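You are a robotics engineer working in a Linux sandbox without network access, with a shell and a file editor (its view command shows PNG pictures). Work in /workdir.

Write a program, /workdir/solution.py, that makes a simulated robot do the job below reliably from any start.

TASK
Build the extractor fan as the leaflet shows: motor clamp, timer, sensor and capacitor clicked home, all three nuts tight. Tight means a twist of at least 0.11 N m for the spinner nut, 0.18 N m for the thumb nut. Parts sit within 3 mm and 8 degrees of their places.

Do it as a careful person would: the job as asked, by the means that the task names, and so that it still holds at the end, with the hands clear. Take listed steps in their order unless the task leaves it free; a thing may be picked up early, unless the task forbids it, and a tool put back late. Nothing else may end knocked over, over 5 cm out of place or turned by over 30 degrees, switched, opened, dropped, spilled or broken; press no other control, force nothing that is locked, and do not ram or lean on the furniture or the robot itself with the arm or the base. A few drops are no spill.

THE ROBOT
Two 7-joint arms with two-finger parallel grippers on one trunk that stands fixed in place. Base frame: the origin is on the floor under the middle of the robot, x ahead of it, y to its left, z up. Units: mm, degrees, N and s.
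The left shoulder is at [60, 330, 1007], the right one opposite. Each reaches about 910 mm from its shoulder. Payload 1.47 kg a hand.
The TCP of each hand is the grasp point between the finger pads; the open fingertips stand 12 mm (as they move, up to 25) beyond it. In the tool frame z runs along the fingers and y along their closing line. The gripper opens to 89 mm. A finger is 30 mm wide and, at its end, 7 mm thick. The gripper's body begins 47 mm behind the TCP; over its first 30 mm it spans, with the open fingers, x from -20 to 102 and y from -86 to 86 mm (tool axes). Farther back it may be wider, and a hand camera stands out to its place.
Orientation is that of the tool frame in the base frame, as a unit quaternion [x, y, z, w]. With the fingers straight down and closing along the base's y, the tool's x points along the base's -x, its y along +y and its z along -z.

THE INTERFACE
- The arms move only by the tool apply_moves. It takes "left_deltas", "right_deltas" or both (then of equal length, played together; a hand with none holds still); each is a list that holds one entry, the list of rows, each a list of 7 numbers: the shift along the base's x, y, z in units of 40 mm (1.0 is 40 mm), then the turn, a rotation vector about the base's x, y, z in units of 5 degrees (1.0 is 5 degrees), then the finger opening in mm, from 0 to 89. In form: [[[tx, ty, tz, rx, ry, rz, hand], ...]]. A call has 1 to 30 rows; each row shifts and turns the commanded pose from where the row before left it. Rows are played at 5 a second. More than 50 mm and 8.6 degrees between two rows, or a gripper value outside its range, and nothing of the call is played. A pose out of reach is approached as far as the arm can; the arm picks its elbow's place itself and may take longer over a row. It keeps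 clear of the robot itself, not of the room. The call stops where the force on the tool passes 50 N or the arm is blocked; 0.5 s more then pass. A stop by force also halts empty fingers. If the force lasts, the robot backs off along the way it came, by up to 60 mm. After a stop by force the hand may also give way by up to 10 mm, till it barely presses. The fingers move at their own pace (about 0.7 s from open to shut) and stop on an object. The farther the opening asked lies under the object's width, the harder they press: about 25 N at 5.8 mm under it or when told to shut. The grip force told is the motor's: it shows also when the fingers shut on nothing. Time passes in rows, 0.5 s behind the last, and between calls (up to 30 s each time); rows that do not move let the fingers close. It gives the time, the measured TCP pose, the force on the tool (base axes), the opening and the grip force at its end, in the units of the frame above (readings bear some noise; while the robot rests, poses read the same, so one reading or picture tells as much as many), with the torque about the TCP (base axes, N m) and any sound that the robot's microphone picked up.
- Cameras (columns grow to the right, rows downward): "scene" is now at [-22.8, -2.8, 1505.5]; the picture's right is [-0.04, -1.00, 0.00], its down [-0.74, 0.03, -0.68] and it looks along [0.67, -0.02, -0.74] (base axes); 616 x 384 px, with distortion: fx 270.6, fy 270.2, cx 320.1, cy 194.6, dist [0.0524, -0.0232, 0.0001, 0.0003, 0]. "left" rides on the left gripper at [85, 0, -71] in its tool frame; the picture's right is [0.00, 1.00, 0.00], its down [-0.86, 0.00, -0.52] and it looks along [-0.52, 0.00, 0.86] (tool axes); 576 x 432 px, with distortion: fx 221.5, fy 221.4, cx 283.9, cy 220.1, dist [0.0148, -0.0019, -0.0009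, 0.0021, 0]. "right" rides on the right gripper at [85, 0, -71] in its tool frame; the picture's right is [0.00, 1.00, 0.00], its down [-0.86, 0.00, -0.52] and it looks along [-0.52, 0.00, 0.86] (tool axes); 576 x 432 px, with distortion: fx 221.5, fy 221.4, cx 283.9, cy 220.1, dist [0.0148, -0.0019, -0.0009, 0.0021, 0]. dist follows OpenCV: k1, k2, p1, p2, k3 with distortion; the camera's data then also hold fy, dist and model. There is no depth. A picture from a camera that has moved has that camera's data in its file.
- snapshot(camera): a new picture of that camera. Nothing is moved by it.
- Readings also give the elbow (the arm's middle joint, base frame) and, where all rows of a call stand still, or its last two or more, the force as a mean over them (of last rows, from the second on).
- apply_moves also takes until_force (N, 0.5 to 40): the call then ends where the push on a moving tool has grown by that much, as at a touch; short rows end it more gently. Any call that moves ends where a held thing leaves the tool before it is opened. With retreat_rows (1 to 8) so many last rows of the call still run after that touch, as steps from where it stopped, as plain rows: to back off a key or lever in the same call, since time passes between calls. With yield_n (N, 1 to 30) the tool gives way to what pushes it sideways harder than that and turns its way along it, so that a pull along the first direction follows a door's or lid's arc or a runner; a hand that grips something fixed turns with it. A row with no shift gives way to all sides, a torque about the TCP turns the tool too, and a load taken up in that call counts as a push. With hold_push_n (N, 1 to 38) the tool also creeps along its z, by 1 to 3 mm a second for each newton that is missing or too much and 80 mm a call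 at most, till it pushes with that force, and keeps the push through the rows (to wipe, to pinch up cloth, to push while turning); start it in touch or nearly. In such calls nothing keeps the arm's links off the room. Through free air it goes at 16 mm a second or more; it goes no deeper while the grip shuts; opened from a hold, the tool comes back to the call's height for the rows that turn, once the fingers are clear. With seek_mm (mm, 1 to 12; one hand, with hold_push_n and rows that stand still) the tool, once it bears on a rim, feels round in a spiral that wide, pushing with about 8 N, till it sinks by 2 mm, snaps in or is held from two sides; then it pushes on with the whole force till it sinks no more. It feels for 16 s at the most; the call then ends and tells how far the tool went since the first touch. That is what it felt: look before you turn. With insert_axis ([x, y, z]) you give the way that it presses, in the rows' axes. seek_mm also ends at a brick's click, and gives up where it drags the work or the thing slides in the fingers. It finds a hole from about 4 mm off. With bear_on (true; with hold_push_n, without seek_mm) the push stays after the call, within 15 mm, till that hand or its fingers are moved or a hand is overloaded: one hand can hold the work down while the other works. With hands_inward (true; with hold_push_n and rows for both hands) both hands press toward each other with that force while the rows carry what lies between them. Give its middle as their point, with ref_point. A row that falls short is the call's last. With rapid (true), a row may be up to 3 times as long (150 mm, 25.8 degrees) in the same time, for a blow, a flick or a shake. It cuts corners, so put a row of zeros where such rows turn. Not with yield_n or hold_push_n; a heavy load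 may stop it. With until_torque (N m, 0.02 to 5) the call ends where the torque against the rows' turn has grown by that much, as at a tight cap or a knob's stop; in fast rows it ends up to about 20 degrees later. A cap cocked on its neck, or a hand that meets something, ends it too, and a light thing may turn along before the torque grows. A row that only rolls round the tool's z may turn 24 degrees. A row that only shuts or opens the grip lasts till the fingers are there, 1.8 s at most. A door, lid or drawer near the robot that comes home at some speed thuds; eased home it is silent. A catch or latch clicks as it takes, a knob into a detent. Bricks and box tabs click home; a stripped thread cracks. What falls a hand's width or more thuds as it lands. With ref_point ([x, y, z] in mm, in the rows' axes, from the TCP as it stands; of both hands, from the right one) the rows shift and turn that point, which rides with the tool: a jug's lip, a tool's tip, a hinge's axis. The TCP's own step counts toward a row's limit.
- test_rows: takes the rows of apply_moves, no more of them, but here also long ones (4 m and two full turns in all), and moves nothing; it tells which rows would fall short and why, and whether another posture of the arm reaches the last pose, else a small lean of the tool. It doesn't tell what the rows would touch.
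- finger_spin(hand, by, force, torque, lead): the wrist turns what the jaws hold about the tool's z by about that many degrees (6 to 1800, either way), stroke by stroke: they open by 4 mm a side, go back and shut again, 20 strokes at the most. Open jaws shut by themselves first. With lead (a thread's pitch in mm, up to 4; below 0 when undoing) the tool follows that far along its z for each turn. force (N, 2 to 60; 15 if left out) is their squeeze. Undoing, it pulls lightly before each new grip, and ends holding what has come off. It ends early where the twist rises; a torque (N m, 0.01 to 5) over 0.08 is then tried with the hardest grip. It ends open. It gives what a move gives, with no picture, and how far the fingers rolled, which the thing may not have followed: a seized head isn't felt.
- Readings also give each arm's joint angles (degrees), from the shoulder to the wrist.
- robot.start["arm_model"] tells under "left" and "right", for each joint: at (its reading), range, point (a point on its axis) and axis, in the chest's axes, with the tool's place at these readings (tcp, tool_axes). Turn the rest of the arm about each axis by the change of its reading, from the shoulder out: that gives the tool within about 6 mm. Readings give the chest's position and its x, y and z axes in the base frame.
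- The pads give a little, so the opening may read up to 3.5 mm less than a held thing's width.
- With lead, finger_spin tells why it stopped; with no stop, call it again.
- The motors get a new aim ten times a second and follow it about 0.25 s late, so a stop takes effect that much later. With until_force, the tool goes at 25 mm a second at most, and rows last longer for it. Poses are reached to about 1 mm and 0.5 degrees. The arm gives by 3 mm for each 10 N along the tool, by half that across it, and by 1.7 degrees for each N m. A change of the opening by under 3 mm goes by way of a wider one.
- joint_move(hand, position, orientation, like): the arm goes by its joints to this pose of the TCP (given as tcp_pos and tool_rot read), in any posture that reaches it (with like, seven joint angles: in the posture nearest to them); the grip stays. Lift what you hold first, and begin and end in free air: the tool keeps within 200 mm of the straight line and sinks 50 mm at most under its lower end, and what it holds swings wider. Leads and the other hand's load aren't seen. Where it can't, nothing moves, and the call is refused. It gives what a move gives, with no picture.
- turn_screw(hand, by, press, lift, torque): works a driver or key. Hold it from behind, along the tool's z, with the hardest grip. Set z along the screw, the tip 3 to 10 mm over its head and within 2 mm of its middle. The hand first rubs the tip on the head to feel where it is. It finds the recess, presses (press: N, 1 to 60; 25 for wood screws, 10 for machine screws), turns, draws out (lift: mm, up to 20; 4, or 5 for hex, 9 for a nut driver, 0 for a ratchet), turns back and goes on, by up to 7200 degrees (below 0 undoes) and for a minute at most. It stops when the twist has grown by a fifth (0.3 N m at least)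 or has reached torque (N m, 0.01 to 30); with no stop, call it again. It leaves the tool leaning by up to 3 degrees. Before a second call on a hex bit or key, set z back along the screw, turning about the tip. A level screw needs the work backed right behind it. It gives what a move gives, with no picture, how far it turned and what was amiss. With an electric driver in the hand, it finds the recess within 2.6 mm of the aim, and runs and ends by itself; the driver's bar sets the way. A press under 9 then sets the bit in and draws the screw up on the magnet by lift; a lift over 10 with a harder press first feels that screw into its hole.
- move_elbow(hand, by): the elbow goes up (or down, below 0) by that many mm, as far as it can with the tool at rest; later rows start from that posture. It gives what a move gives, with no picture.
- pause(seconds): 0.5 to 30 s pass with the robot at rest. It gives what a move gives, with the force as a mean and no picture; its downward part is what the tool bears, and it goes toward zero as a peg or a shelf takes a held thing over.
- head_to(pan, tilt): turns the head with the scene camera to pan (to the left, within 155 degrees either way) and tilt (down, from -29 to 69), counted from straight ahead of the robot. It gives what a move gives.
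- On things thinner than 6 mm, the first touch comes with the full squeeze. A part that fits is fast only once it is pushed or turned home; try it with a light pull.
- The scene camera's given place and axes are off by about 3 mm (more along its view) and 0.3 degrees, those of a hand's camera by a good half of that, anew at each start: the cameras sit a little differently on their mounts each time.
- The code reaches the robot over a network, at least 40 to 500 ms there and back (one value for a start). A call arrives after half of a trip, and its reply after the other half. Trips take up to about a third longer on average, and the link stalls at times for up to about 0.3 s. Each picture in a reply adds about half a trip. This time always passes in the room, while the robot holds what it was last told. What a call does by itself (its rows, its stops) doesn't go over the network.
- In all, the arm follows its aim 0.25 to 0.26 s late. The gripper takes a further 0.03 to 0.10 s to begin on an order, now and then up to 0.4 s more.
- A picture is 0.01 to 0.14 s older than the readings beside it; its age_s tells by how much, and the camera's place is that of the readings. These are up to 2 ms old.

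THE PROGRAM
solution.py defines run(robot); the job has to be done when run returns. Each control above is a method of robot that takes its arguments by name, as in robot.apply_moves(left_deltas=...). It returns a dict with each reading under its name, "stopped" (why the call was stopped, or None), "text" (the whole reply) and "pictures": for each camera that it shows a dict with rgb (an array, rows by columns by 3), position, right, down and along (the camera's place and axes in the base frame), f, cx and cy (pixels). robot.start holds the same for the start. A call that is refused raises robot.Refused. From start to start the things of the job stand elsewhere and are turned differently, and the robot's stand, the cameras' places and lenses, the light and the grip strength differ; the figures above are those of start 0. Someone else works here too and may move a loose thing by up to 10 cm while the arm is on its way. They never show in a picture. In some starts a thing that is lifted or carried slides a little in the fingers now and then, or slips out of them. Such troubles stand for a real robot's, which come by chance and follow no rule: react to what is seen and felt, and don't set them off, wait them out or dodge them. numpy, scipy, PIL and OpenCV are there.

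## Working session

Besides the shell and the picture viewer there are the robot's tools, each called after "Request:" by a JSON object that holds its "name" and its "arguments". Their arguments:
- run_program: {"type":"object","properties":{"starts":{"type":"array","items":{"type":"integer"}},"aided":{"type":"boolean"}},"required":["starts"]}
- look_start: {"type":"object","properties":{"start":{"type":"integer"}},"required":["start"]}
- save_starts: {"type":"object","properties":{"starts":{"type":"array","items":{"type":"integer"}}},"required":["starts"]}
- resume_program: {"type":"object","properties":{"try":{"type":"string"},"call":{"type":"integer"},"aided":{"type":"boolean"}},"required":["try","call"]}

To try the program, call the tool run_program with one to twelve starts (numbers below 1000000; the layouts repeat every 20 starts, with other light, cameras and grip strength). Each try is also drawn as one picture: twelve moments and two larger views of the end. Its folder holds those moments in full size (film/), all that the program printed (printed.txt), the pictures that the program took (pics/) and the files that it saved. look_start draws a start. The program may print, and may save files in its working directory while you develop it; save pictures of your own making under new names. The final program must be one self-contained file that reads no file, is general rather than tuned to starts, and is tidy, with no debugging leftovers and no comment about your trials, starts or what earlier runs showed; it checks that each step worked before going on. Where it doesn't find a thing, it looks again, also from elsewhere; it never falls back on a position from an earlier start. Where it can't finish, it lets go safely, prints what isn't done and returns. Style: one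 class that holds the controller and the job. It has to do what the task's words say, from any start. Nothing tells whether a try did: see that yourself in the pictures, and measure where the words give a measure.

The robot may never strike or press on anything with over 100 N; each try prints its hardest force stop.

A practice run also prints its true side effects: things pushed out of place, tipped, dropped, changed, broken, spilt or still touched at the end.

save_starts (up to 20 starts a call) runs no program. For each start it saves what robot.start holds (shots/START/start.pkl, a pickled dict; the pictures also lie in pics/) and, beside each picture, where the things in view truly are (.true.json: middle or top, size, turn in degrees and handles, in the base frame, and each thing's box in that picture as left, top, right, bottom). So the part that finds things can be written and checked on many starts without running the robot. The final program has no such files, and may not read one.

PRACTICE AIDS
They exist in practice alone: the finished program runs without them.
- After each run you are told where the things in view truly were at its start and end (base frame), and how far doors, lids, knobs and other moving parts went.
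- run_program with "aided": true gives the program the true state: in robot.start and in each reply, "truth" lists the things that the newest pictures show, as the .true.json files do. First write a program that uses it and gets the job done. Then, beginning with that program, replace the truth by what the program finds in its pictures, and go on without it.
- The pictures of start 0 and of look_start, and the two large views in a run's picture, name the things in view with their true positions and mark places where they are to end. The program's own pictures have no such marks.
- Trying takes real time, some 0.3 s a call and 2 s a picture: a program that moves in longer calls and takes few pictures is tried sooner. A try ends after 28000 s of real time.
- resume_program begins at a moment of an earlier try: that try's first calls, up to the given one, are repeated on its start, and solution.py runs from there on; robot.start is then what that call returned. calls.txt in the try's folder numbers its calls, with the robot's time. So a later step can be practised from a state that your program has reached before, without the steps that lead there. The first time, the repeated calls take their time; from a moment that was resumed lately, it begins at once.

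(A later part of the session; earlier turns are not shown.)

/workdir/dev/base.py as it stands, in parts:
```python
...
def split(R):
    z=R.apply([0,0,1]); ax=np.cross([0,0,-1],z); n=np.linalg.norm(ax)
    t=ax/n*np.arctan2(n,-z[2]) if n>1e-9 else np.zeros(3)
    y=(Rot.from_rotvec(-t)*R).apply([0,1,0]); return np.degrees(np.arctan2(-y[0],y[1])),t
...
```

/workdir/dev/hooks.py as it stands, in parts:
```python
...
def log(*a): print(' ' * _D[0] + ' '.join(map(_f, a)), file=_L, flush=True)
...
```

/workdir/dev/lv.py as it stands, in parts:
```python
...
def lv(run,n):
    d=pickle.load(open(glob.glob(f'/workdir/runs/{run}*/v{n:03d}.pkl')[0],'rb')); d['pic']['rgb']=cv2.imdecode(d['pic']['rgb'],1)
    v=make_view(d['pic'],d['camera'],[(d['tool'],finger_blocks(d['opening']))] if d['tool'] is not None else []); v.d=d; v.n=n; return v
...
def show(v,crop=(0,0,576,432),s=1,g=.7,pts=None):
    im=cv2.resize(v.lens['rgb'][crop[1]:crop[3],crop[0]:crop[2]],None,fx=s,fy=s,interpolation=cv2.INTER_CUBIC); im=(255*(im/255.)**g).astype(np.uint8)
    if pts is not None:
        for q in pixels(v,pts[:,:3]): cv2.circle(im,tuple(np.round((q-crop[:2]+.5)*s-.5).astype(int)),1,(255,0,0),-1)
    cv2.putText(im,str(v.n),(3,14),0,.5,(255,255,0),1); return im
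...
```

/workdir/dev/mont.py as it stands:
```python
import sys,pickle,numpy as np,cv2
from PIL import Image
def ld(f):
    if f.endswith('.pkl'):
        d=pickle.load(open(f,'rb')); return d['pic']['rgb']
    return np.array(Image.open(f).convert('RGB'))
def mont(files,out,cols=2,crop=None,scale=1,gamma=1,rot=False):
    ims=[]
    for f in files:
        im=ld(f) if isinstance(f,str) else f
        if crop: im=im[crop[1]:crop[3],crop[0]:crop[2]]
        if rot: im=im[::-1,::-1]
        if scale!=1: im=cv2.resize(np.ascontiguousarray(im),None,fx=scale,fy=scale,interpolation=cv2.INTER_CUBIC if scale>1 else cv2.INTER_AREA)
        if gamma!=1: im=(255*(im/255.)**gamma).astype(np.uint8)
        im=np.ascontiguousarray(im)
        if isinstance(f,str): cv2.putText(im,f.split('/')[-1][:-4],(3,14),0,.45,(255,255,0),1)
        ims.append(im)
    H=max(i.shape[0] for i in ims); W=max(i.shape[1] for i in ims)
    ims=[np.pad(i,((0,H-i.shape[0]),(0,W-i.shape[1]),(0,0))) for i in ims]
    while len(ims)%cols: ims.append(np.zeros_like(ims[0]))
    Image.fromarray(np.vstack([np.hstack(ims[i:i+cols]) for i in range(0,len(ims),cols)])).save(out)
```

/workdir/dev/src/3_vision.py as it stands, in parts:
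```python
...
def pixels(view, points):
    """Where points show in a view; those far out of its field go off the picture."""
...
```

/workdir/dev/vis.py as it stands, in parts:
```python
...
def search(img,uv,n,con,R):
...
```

```bash
cd /workdir/runs; sed -n '325,358p' 016_start51/log.txt | cut -c1-420 | grep -v "look v"; echo; for r in 016_start45 016_start46 016_start49 016_start52; do grep -A17 '>press' $r/log.txt | grep -E "snap|TOUCH" | cut -c1-160; done;  grep -h "finge" 016_start4[5-6]/log.txt | cut -c1-330
```

```text
 >screw spinner nut
   .158 apply t291 r n2 p[663.0, -185.9, 883.8] F[-1.1, 0.5, -0.1] M0.01 o88.5 
   measure fan housing [-0.13, 0.07, 0.0] [0.0, 0.0, 0.04] 0.82
  .160 apply t293 r n4 p[663.3, -187.0, 850.7] F[0.4, 0.4, 0.5] M0.02 o39.5 
  measure fan housing [0.03, 0.05, 0.0] [0.0, 0.0, -0.04] 0.79
  .162 apply t295 r n4 p[663.9, -184.6, 838.3] F[-0.3, 0.0, -0.2] M-0.02 o39.5 
   .163 apply t296 r n2 p[663.4, -187.0, 834.9] F[-0.5, 0.0, -0.4] M-0.03 o39.5 
   .164 apply t297 r n2 p[663.3, -186.0, 833.8] F[0.6, 0.0, 0.6] M0.0 o39.5 
  settled [-0.07, 0.05, -2.61] [-0.28, -0.05, 0.2]
  .165 apply t298 r n2 p[663.6, -185.9, 829.4] F[0.3, 0.1, -0.7] M-0.02 o39.5 
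  .166 finge t305 r n0 p[663.2, -185.7, 829.1] F[-0.8, -0.3, 0.0] M-0.04 o26.0 q[43, 45, -41, 86, 32, 61, 162] {'stopped': 'it has come off its thread and is still held', 'heard': 'pop', 'fingers rolled': 180.0, 'strokes': 2}
  .167 apply t310 r n24 p[663.2, -185.1, 829.3] F[0.4, 0.4, -0.7] M0.05 o39.8 q[15, 37, -2, 88, 1, 55, 0] 
  .168 finge t371 r n0 p[663.6, -185.9, 829.1] F[-0.4, 0.9, -0.3] M0.02 o38.8 q[25, 39, -15, 86, 11, 57, 94] {'fingers rolled': 1000.0, 'strokes': 7}
  .169 apply t374 r n14 p[662.9, -186.1, 828.1] F[0.2, -0.5, -0.1] M-0.03 o39.9 q[10, 37, 4, 88, -3, 55, 2] 
  .170 finge t443 r n0 p[662.4, -185.9, 826.1] F[-0.1, 0.1, 0.1] M0.01 o39.0 q[14, 37, -1, 88, 1, 55, 32] {'stopped': 'the twist at the wrist rose to the torque asked for', 'fingers rolled': 953.0, 'strokes': 8}
 >relatch
  >press motor clamp [<-70.0 20.7 32.0 y150.1 t0.0> <2.0 -20.7 32.0 y-29.9 t0.0> <-68.7 19.9 32.0 y150.1 t0.0> <0.7 -19.9 32.0 y-29.9 t0.0> <-71.3 21.4 32.0 y150.1 t0.0> <3.3 -21.4 32.0 y-29.9 t0.0>] 50
    .171 apply t444 r n4 p[662.6, -185.9, 883.8] F[-0.2, 0.6, -0.7] M0.01 o39.9 
    .172 apply t448 r n15 p[693.8, -143.3, 883.5] F[0.2, -0.2, 0.0] M0.01 o88.7 q[5, 44, 18, 69, -13, 69, -64] 
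    measure fan housing [0.6, -0.05, 0.0] [0.0, 0.0, 0.12] 0.79
   .174 apply t450 r n4 p[693.7, -143.9, 842.6] F[0.9, 0.9, -0.8] M-0.02 o49.5 
   measure fan housing [-0.08, 0.08, 0.0] [0.0, 0.0, -0.05] 0.72
   .176 apply t453 r n7 p[693.3, -144.0, 816.9] F[-0.9, -0.3, -0.2] M-0.01 o49.5 
    .177 apply t454 r n2 p[693.9, -144.2, 813.1] F[1.0, 0.9, -0.5] M0.0 o49.5 
   settled [-0.0, 0.3, -4.48] [0.15, 0.14, 0.1]
   .178 apply t457 r n12 p[694.2, -143.4, 794.7] F[0.4, 0.8, 2.3] M-0.01 o49.5 q[6, 50, 16, 74, -14, 58, -63] {'stopped': "TOUCH 12"}
   .179 apply t459 r n5 p[694.5, -143.5, 793.9] F[-2.3, -0.6, 9.5] M-0.02 o50.8 
   .180 apply t461 r n7 p[693.4, -144.8, 813.5] F[0.5, -0.1, 0.4] M0.0 o49.5 
   .181 apply t462 r n4 p[694.7, -144.2, 884.2] F[-0.3, 0.1, -0.4] M-0.02 o49.5 
  >press timer [<74.0 46.0 41.4 y0.4 t0.0> <74.0 46.0 41.4 y90.4 t0.0>] 0

   .267 apply t634 r n12 p[646.8, -209.0, 794.1] F[-0.7, -1.0, 1.5] M0.03 o49.9 q[15, 36, -4, 96, 3, 48, 37] {'stopped': "TOUCH 12", 'heard': 'snap'}
   .188 apply t554 l n12 p[585.0, -90.1, 794.4] F[0.2, -0.4, 0.6] M0.03 o49.8 q[31, 52, 12, 68, -11, 60, 13] {'stopped': "TOUCH 12", 'heard': 'snap'}
   .191 apply t526 r n12 p[638.9, -232.8, 794.4] F[-1.0, -0.9, 1.6] M0.06 o49.4 q[14, 34, -5, 99, 4, 46, 26] {'stopped': "TOUCH 12", 'heard': 'snap'}
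   .187 apply t492 r n11 p[682.9, -180.2, 794.5] F[-1.0, -0.6, 1.1] M0.01 o49.4 q[16, 44, -3, 82, 2, 54, 34] {'stopped': "TOUCH 11", 'heard': 'snap'}
 !take RuntimeError('the fingers did not close on the capacitor')
!fit RuntimeError('the fingers did not close on the capacitor')
  .253 finge t475 r n0 p[622.3, -163.1, 828.5] F[0.8, -0.4, 0.8] M-0.02 o25.9 q[18, 31, -2, 98, 1, 51, 140] {'stopped': 'it has come off its thread and is still held', 'heard': 'pop', 'fingers rolled': 141.0, 'strokes': 2}
  .255 finge t540 r n0 p[621.8, -164.6, 826.1] F[-0.2, -1.3, 0.8] M0.01 o38.7 q[28, 32, -14, 98, 10, 52, 94] {'fingers rolled': 1000.0, 'strokes': 7}
  .257 finge t606 r n0 p[621.7, -164.4, 823.4] F[-0.3, 0.0, 0.2] M0.02 o40.0 q[28, 32, -14, 99, 10, 50, 94] {'fingers rolled': 1000.0, 'strokes': 7}
  .259 finge t622 r n0 p[621.9, -163.5, 823.8] F[0.4, 0.6, 0.1] M0.0 o38.8 q[17, 31, -1, 99, 0, 50, 28] {'stopped': 'the twist at the wrist rose to the torque asked for', 'fingers rolled': 22.0, 'strokes': 2}
  !hover RuntimeError('the duct ring slipped out of the fingers')
 !insert RuntimeError('the duct ring slipped out of the fingers')
!fit RuntimeError('the duct ring slipped out of the fingers')
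  !hover RuntimeError('the grille slipped out of the fingers')
 !insert RuntimeError('the grille slipped out of the fingers')
!fit RuntimeError('the grille slipped out of the fingers')
  .367 finge t878 r n0 p[670.9, -109.6, 850.3] F[0.3, -0.6, 0.3] M-0.01 o39.6 q[28, 42, -11, 76, 10, 62, 95] {'fingers rolled': 1000.0, 'strokes': 7}
  .369 finge t942 r n0 p[671.4, -109.8, 848.2] F[0.0, 0.8, -0.1] M0.03 o40.0 q[28, 43, -11, 75, 9, 64, 95] {'fingers rolled': 1000.0, 'strokes': 7}
  .371 finge t971 r n0 p[670.4, -109.6, 848.3] F[0.8, 0.0, -0.3] M0.0 o39.4 q[17, 42, 4, 77, -3, 61, 17] {'stopped': 'the twist at the wrist rose to the torque asked for', 'fingers rolled': 188.0, 'strokes': 4}
  .406 finge t1082 r n0 p[572.6, -216.1, 851.3] F[0.0, 0.9, -1.1] M0.03 o39.4 q[34, 19, -24, 114, 11, 47, 93] {'fingers rolled': 1000.0, 'strokes': 7}
  .408 finge t1146 r n0 p[572.9, -216.5, 848.9] F[-0.4, 0.0, -0.7] M0.02 o38.1 q[32, 20, -22, 113, 10, 49, 93] {'fingers rolled': 1000.0, 'strokes': 7}
  .410 finge t1165 r n0 p[572.2, -216.3, 848.8] F[0.2, 0.4, 0.2] M0.02 o39.7 q[38, 21, -27, 114, 12, 49, 114] {'stopped': 'the twist at the wrist rose to the torque asked for', 'fingers rolled': 141.0, 'strokes': 3}
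  .174 finge t442 r n0 p[604.9, -134.3, 827.1] F[0.3, -0.1, -0.3] M0.02 o38.3 q[33, 31, -15, 100, 10, 51, 94] {'fingers rolled': 1000.0, 'strokes': 7}
  .176 finge t462 r n0 p[604.7, -134.8, 826.8] F[-0.4, 2.7, 0.6] M0.03 o25.5 q[26, 30, -8, 101, 5, 50, 61] {'stopped': 'it has come off its thread and is still held', 'heard': 'pop', 'fingers rolled': 244.0, 'strokes': 3}
  .178 finge t531 r n0 p[604.7, -133.9, 824.4] F[-0.9, 0.4, 0.5] M0.02 o39.6 q[22, 30, -3, 101, 0, 49, 39] {'stopped': 'the twist at the wrist rose to the torque asked for', 'fingers rolled': 914.0, 'strokes': 8}
  .256 finge t738 r n0 p[657.7, -84.0, 851.8] F[-0.3, -0.8, -0.3] M0.04 o38.5 q[30, 42, -11, 76, 9, 63, 96] {'fingers rolled': 1000.0, 'strokes': 7}
  .258 finge t803 r n0 p[657.4, -84.8, 849.3] F[-0.3, -0.5, -0.5] M-0.03 o39.6 q[30, 41, -10, 78, 9, 61, 95] {'fingers rolled': 1000.0, 'strokes': 7}
  .260 finge t831 r n0 p[657.8, -84.0, 849.9] F[1.0, -0.4, 0.3] M0.02 o39.6 q[19, 41, 5, 77, -4, 61, 15] {'stopped': 'the twist at the wrist rose to the torque asked for', 'fingers rolled': 174.0, 'strokes': 4}
 !take RuntimeError('the fingers did not close on the second thumb nut')
!fit RuntimeError('the fingers did not close on the second thumb nut')
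  .297 finge t949 r n0 p[553.4, -185.3, 852.4] F[0.7, 0.9, -0.4] M-0.02 o38.5 q[23, 16, -6, 116, 1, 47, 100] {'fingers rolled': 1000.0, 'strokes': 7}
  .299 finge t1013 r n0 p[553.1, -184.2, 850.5] F[-0.3, -0.3, -0.9] M-0.02 o38.8 q[22, 16, -6, 117, 2, 46, 99] {'fingers rolled': 1000.0, 'strokes': 7}
  .301 finge t1040 r n0 p[553.4, -184.6, 849.9] F[0.5, -0.1, -0.6] M0.01 o39.7 q[11, 17, 5, 116, -2, 48, 17] {'stopped': 'the twist at the wrist rose to the torque asked for', 'fingers rolled': 164.0, 'strokes': 4}
```

```bash
cd /workdir/runs; for r in 016_start54 016_start45; do grep -n -B2 -A0 "left the tool" $r/log.txt | cut -c1-200; grep -n -E "CHANGE|TRUTH differs" $r/log.txt | sed -n '14,26p' | cut -c1-160; done; grep -n -E "hold|>take sensor|>take Plan.sensor" 016_start54/log.txt | sed -n '8,16p' | cut -c1-200
```

```text
55-  measure fan housing [0.32, 0.03, 0.0] [0.0, 0.0, -0.0] 0.73
56- >insert Plan(motor left w40 g<-4.4 0.0 40.1 y180.0 t16.0> -> <655.3 -87.8 746.0 y7.6 t0.0>)
57:   .21 apply t77 l n6 p[671.5, 234.4, 898.4] F[0.3, -0.9, -0.7] M0.01 o0.0 {'stopped': 'stopped in row 6 (left hand): the held thing left the tool; the commanded pose is now the measured one'}
--
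237- >insert Plan(sensor right w34 g<-0.0 -0.0 43.4 y90.0 t0.0> -> <624.6 -198.1 746.0 y97.5 t0.0>)
238-   .120 apply t275 r n6 p[548.1, -379.0, 903.3] F[0.0, 0.2, 0.6] M0.01 o33.9 
239:   .121 apply t278 r n7 p[627.9, -196.5, 904.0] F[0.0, 0.5, 0.3] M-0.05 o0.0 {'stopped': 'stopped in row 7 (right hand): the held thing left the tool; the commanded pose is now the measured one'}
72:  CHANGE motor None <678.7 238.8 740.0 y18.9 t0.0>
254:  CHANGE sensor None <599.0 -283.2 740.0 y76.5 t0.0>
255:  TRUTH differs sensor [602.00 -285.00 753.00] 77.00 90
259:  TRUTH differs sensor [602.00 -285.00 753.00] 77.00 90
409:  TRUTH differs sensor [524.00 -340.00 753.00] 98.00 90
561:  TRUTH differs sensor [528.00 -338.00 753.00] 97.00 90
712:  TRUTH differs sensor [530.00 -341.00 753.00] 98.00 90
511-  measure fan housing [2.19, 0.62, 0.0] [0.0, 0.0, 0.0] 0.62
512- >insert Plan(duct ring left w5.5 g<0.0 50.9 74.6 y180.0 t0.0> -> <621.5 -163.7 746.0 y47.4 t0.0>)
513:   .277 apply t654 l n6 p[700.1, 320.2, 932.2] F[0.5, -0.6, 0.0] M0.01 o0.2 {'stopped': 'stopped in row 6 (left hand): the held thing left the tool; the commanded pose is now the measured one'}
--
578-  measure fan housing [1.15, 0.01, 0.0] [0.0, 0.0, -0.06] 0.70
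579- >insert Plan(grille right w29.7 g<0.0 0.0 31.7 y-165.0 t0.0> -> <622.0 -162.0 816.0 y2.5 t0.0>)
580:   .314 apply t728 r n6 p[493.6, -423.8, 890.1] F[0.5, 0.1, -0.9] M0.03 o0.0 {'stopped': 'stopped in row 6 (right hand): the held thing left the tool; the commanded pose is now the measured one'}
331:  CHANGE capacitor <473.5 -200.5 740.0 y-0.0 t0.0> <505.8 -129.5 740.0 y-0.0 t0.0>
528:  CHANGE duct ring None <703.3 282.6 740.0 y-0.0 t0.0>
595:  CHANGE grille None <490.1 -424.3 740.0 y-7.1 t0.0>
207:   hold 0.00 <716.0 -188.1 769.2 y-82.5 t0.1> [[[717.00 -189.00 787.00] 97.00 0 [769.00 805.00]]]
228: >take Plan(sensor right w34 g<-0.0 -0.0 43.4 y90.0 t0.0> -> <624.6 -198.1 746.0 y97.5 t0.0>)
256: >take Plan(sensor right w34 g<-0.0 -0.0 43.4 y90.0 t0.0> -> <624.6 -198.1 746.0 y97.5 t0.0>)
271:   hold 2.76 <625.4 -199.1 857.1 y97.4 t0.2> [[[623.00 -200.00 873.00] 97.00 90 [860.00 886.00]]]
276:   hold 0.00 <626.0 -198.7 767.6 y97.4 t0.1> [[[624.00 -200.00 783.00] 97.00 90 [770.00 796.00]]]
293:   hold 0.00 <631.7 -195.7 766.9 y97.9 t0.8> [[[629.00 -197.00 782.00] 98.00 89 [769.00 796.00]]]
308:   hold 0.00 <629.4 -195.7 766.4 y97.4 t0.1> [[[627.00 -197.00 782.00] 97.00 90 [769.00 795.00]]]
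322:   hold 0.00 <627.1 -196.5 766.5 y97.4 t0.1> [[[625.00 -197.00 782.00] 97.00 90 [769.00 796.00]]]
337:   hold 0.00 <627.0 -197.4 766.3 y97.4 t0.1> [[[625.00 -198.00 782.00] 97.00 90 [769.00 795.00]]]
```

```bash
cd /workdir/runs; sed -n '240,270p' 016_start54/log.txt | grep -E "look|take|measure" | cut -c1-120; grep -A4 ">take Plan(\(timer\|capac\|spinner\|first\|motor c\)" 016_start53/log.txt | grep -E "look|>take" | cut -c1-60;  grep -A12 ">take Plan(\(timer\|capac\|spinner\|first\|motor c\)" 016_start53/log.txt | grep -E "look" | cut -c1-30 | tr '\n' ' '; grep -A30 slipped 013_start4/log.txt | grep look | cut -c1-30 | tr '\n' ' '
```

```text
  look v126 left bias [1.81, 0.85, 0.69]
  look v129 right bias [-0.71, 0.89, 0.86]
  measure sensor [1.52, 1.46, 0.0] [0.0, 0.0, 0.59] 0.67
 >take Plan(sensor right w34 g<-0.0 -0.0 43.4 y90.0 t0.0> -> <624.6 -198.1 746.0 y97.5 t0.0>)
  look v131 right bias [-0.71, 0.1, 0.61]
  measure sensor [0.19, 1.66, 0.0] [0.0, 0.0, -1.2] 0.54
  look v135 right bias [-0.67, 0.23, 0.34]
  measure fan housing [-1.15, 0.02, 0.0] [0.0, 0.0, -0.0] 0.37
   look v138 right bias [-0.87, 0.7, 0.12]
   measure fan housing [-0.59, 0.19, 0.0] [0.0, 0.0, -0.02] 0.85
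 >take Plan(motor clamp right w54.5 g<0.0 0.0 29.9 y-90.0 t0
 >take Plan(timer right w26 g<0.0 -0.0 43.9 y180.0 t0.0> -> 
  look v55 right bias [0.57, -0.81, 0.6]
 >take Plan(capacitor right w22 g<0.0 0.0 45.0 y-150.0 t0.0>
  look v95 right bias [0.48, -0.65, 0.81]
 >take Plan(spinner nut left w25.5 g<0.0 -0.0 27.9 y150.0 t0
  look v136 left bias [-2.01, 0.12, 0.57]
 >take Plan(first thumb nut right w26 g<0.0 -0.0 27.9 y180.0
  look v210 right bias [0.86, -1.2, 0.49]
    look v34 right bias [0.57,   look v36 right bias [0.42, -   look v55 right bias [0.57, -   look v59 right bias [0.6, -0    look v62 right bias [0.33,    look v95 right bias [0.48, -   look v99 right bias [0.6, -0    look v102 right bias [0.78,   look v136 left bias [-2.01,    look v140 left bias [-1.9, -   look v210 right bias [0.86,    look v214 right bias [0.75,     look v217 right bias [0.34,   look v126 left bias [2.2, 0.   look v129 right bias [-0.73,   look v132 left bias [1.89, 1   look v136 left bias [1.97, 0    look v139 left bias [2.06,  
```

```bash
cd /workdir; cat > dev/t2.py <<'E'
exec(open('/workdir/dev/lv.py').read().split("if __name__")[0])
ims=[]
def at(run,n,name,r=45):
    v=lv(run,n); f=v.d['loose'].get(name)
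    c=pixels(v,(f[:3,3]+(0,0,12))[None])[0].round().astype(int); 
    return show(v,(c[0]-r,c[1]-r,c[0]+r,c[1]+r),300/(2*r))
for a in [('016_start54',131,'sensor'),('016_start54',135,'sensor',90),('016_start53',55,'timer'),('016_start53',59,'timer',90),('016_start53',95,'capacitor'),('016_start53',99,'capacitor',90),('016_start53',136,'spinner nut',30),('016_start53',140,'spinner nut',60),('013_start4',132,'spinner nut',30),('013_start4',136,'spinner nut',60),('016_start53',210,'first thumb nut',30),('016_start53',214,'first thumb nut',60)]:
    ims.append(at(*a))
mont(ims,'/workdir/dev/t.png',4)
E
python3 dev/t2.py
```

```text
(no output)
```

View /workdir/dev/t.png

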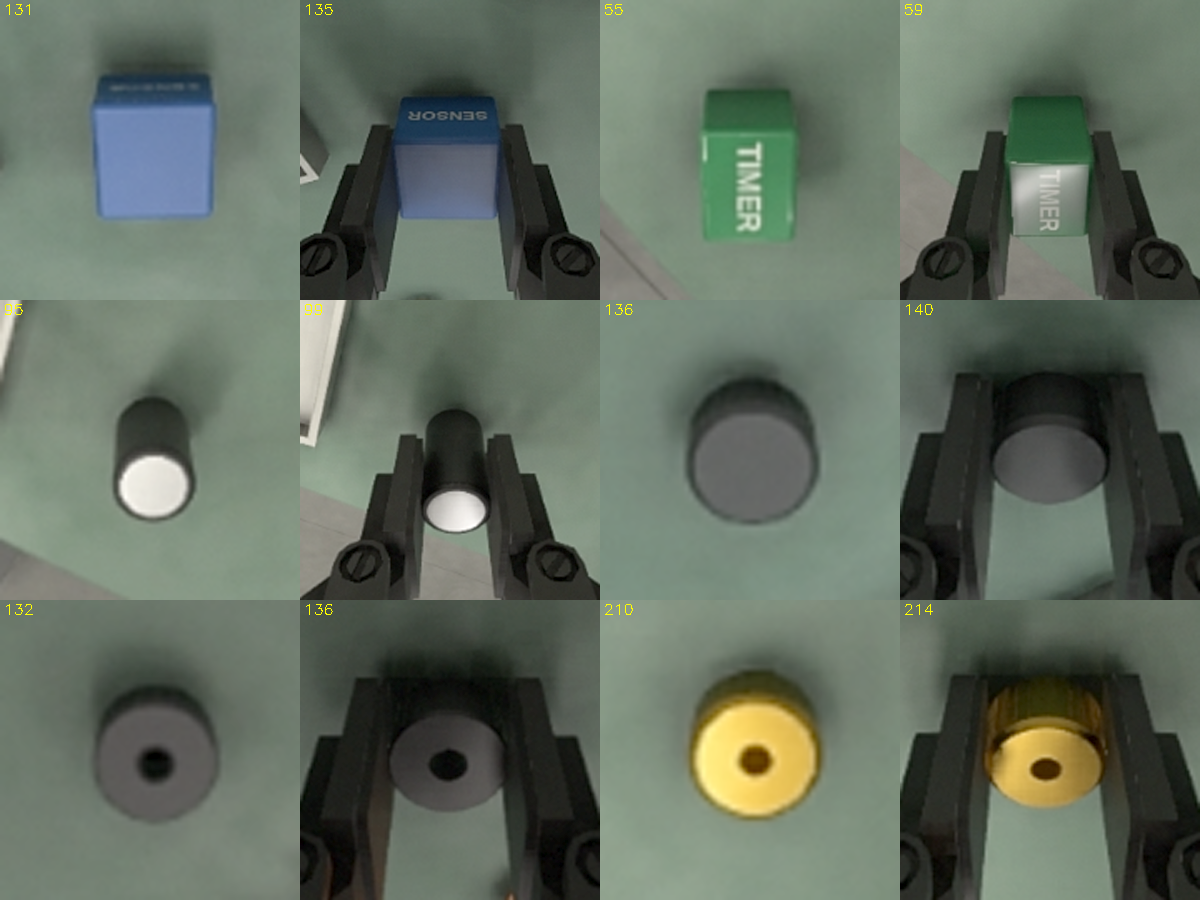

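```bash
cd /workdir/runs; python3 - <<'E'
import re,glob,collections
D=collections.defaultdict(list)
for f in sorted(glob.glob('016*/log.txt')):
    n=None
    for l in open(f):
        m=re.search(r'>confirm (.*) (left|right)',l)
        if m: n=m[1]
        m=re.search(r'<confirm \[<(\S+) (\S+) (\S+) y(\S+) t(\S+)> (\S+)\]',l)
        if m: D[n].append('%.1f/%.1f/%.0f/%s'%((float(m[1])**2+float(m[2])**2)**.5,float(m[3]),float(m[4]),m[6][1:] if m[6][0]=='0' else '1'))
for n in D: print(n,' '.join(D[n]))
E
grep -h "LOW" 016_start4[5-9]/log.txt | grep -E "nut|ring|grille|impel" | awk '{$1=""; print}' | cut -c1-70 | sort | head -50
```

```text
motor 0.8/0.0/-3/.60 0.8/-0.0/3/.48 0.4/0.1/1/.48 0.7/0.1/-1/.60 0.8/0.1/-0/.73 0.6/-0.0/-4/.50 0.4/-0.0/-2/.51 0.6/0.0/3/.52 0.6/0.1/-2/.63 0.6/0.1/-1/.46
motor clamp 0.5/-0.0/-0/.62 0.2/0.1/0/.66 0.3/0.0/0/.66 0.4/-0.1/-0/.63 0.5/-0.1/-0/.66 0.2/-0.1/-0/.65 0.4/-0.1/-0/.54 0.3/-0.1/-0/.65 0.3/-0.0/0/.68 0.3/-0.0/0/.69
timer 0.6/0.1/-0/.60 0.8/0.1/0/.88 0.2/0.0/-1/.20 0.0/0.0/-0/.87 0.5/0.1/0/.40 0.0/0.0/-0/1 0.0/0.0/0/1 0.1/0.0/-0/.33 0.2/0.0/-0/1 0.0/0.0/0/1
sensor 0.8/0.1/0/.94 0.5/0.1/0/1 0.1/-0.0/0/.13 0.1/-0.0/0/.85 0.4/0.1/0/.87 0.8/0.1/-0/.89 0.4/0.1/0/.72 0.2/-0.0/0/.20 0.5/0.1/0/1
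capacitor 0.4/-0.0/-0/.70 0.1/-0.0/0/.63 0.1/-0.0/-0/.68 0.1/-0.0/0/1 0.2/-0.0/0/.81 0.4/0.0/-0/.79 0.1/0.0/-0/.81 0.3/-0.0/-0/.80 0.1/-0.0/-0/.77
impeller 0.5/0.4/0/.79 0.8/0.5/-0/.77 1.1/0.4/-0/.74 0.7/0.6/-0/.79 0.4/0.4/1/.68 0.3/0.4/0/.73 0.4/0.3/0/.70 0.6/0.3/0/.72 0.7/0.5/-1/.79
spinner nut 0.8/0.1/0/.96 0.2/-0.1/-0/1 0.5/-0.0/-0/.94 0.3/-0.1/0/.96 0.2/-0.2/-0/.96 0.3/-0.0/0/1 0.1/-0.2/0/.98 0.4/-0.2/0/.94 0.1/-0.1/0/.98
duct ring 0.8/0.8/0/.89 1.2/0.8/-0/.92 0.5/0.6/-0/.89 0.7/0.5/-0/.86 0.8/0.7/0/.86 0.2/0.6/-0/.88 0.9/0.7/0/.83 1.4/0.7/0/.93
grille 0.5/0.4/0/.85 0.6/0.2/-0/.90 0.7/0.2/-0/.86 0.1/0.2/0/.87 0.7/-0.1/-0/.74 0.1/-0.3/0/.71 0.5/-0.1/0/.85 0.7/-0.0/-0/.83
first thumb nut 0.2/-0.0/-0/.80 0.4/0.0/0/.78 0.2/0.0/-0/.62 0.3/-0.1/-0/.79 0.7/0.1/0/.70 0.7/0.0/-0/.82 0.6/0.2/-0/.71 0.2/-0.2/0/.68
second thumb nut 0.6/-0.1/0/.73 0.5/-0.0/0/.82 0.2/-0.0/0/.63 0.5/-0.2/-0/.65 0.4/-0.0/-0/.76 0.4/-0.1/-0/.72 0.6/0.0/0/.65 0.6/-0.1/0/.79
 duct ring <-0.3 -0.0 -0.1 y-59.8 t0.2> True
 duct ring <-0.4 0.1 0.2 y45.1 t0.3> True
 duct ring <-1.8 -0.8 1.3 y-60.0 t0.2> False
 duct ring <0.2 0.9 5.8 y-60.0 t0.3> True
 duct ring <0.3 0.2 -0.1 y135.0 t0.4> True
 duct ring <0.7 0.1 -0.1 y-14.7 t0.1> True
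 first thumb nut <-0.0 0.3 6.2 y-0.2 t0.2> True
 first thumb nut <-0.5 1.0 8.1 y15.1 t0.1> True
 first thumb nut <0.3 -0.2 6.4 y14.7 t0.2> True
 first thumb nut <0.3 0.6 6.4 y45.0 t0.2> False
 first thumb nut <0.5 0.1 11.1 y44.8 t0.1> True
 first thumb nut <0.5 0.5 6.0 y-165.0 t0.4> True
 grille <-0.2 -0.3 16.5 y-0.2 t0.4> True
 grille <-0.2 -0.5 0.3 y180.0 t0.1> True
 grille <-0.2 -0.5 15.7 y-0.1 t0.3> True
 grille <-0.3 -0.2 0.7 y-0.2 t0.4> True
 grille <-0.4 -0.1 -0.5 y0.3 t0.1> True
 grille <-0.4 0.5 0.1 y-0.3 t0.1> True
 grille <-0.8 0.2 -0.2 y-0.2 t0.3> True
 impeller <-0.2 0.1 0.4 y-60.0 t0.3> True
 impeller <-0.4 -0.5 29.8 y-60.1 t0.3> True
 impeller <-0.4 0.9 31.2 y180.0 t0.3> True
 impeller <0.0 0.3 -0.1 y-60.1 t0.2> True
 impeller <0.2 0.3 0.5 y-60.4 t0.4> True
 impeller <0.2 0.5 -0.1 y0.1 t0.5> False
 impeller <0.7 1.0 32.4 y-60.0 t0.0> True
 impeller <1.1 -0.9 0.0 y180.0 t0.2> True
 second thumb nut <-0.2 -0.1 5.8 y59.8 t0.5> True
 second thumb nut <-0.3 -0.4 10.6 y74.8 t0.4> True
 second thumb nut <-0.5 0.2 6.0 y14.9 t0.3> True
 second thumb nut <-0.8 -0.6 13.8 y-179.9 t0.2> True
 second thumb nut <-1.1 -0.3 5.5 y74.9 t0.4> True
 second thumb nut <0.2 -1.0 12.6 y74.8 t0.1> True
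 second thumb nut <0.4 -0.2 11.0 y-15.2 t0.2> True
 second thumb nut <0.4 -0.6 6.1 y-15.2 t0.2> False
 second thumb nut <0.5 0.3 11.9 y-15.2 t0.4> True
 second thumb nut <0.9 -0.2 13.0 y-180.0 t0.3> True
 second thumb nut <1.4 0.1 7.6 y-180.0 t0.6> True
 spinner nut <-0.2 0.8 6.1 y-44.7 t0.4> True
 spinner nut <-0.3 -0.1 5.6 y-59.9 t0.1> True
 spinner nut <-0.3 -0.2 6.0 y-14.8 t0.2> True
 spinner nut <-0.3 0.0 8.6 y149.9 t0.3> True
 spinner nut <0.1 1.6 9.6 y150.2 t0.0> True
 spinner nut <0.2 -0.1 6.0 y-60.2 t0.1> True
```

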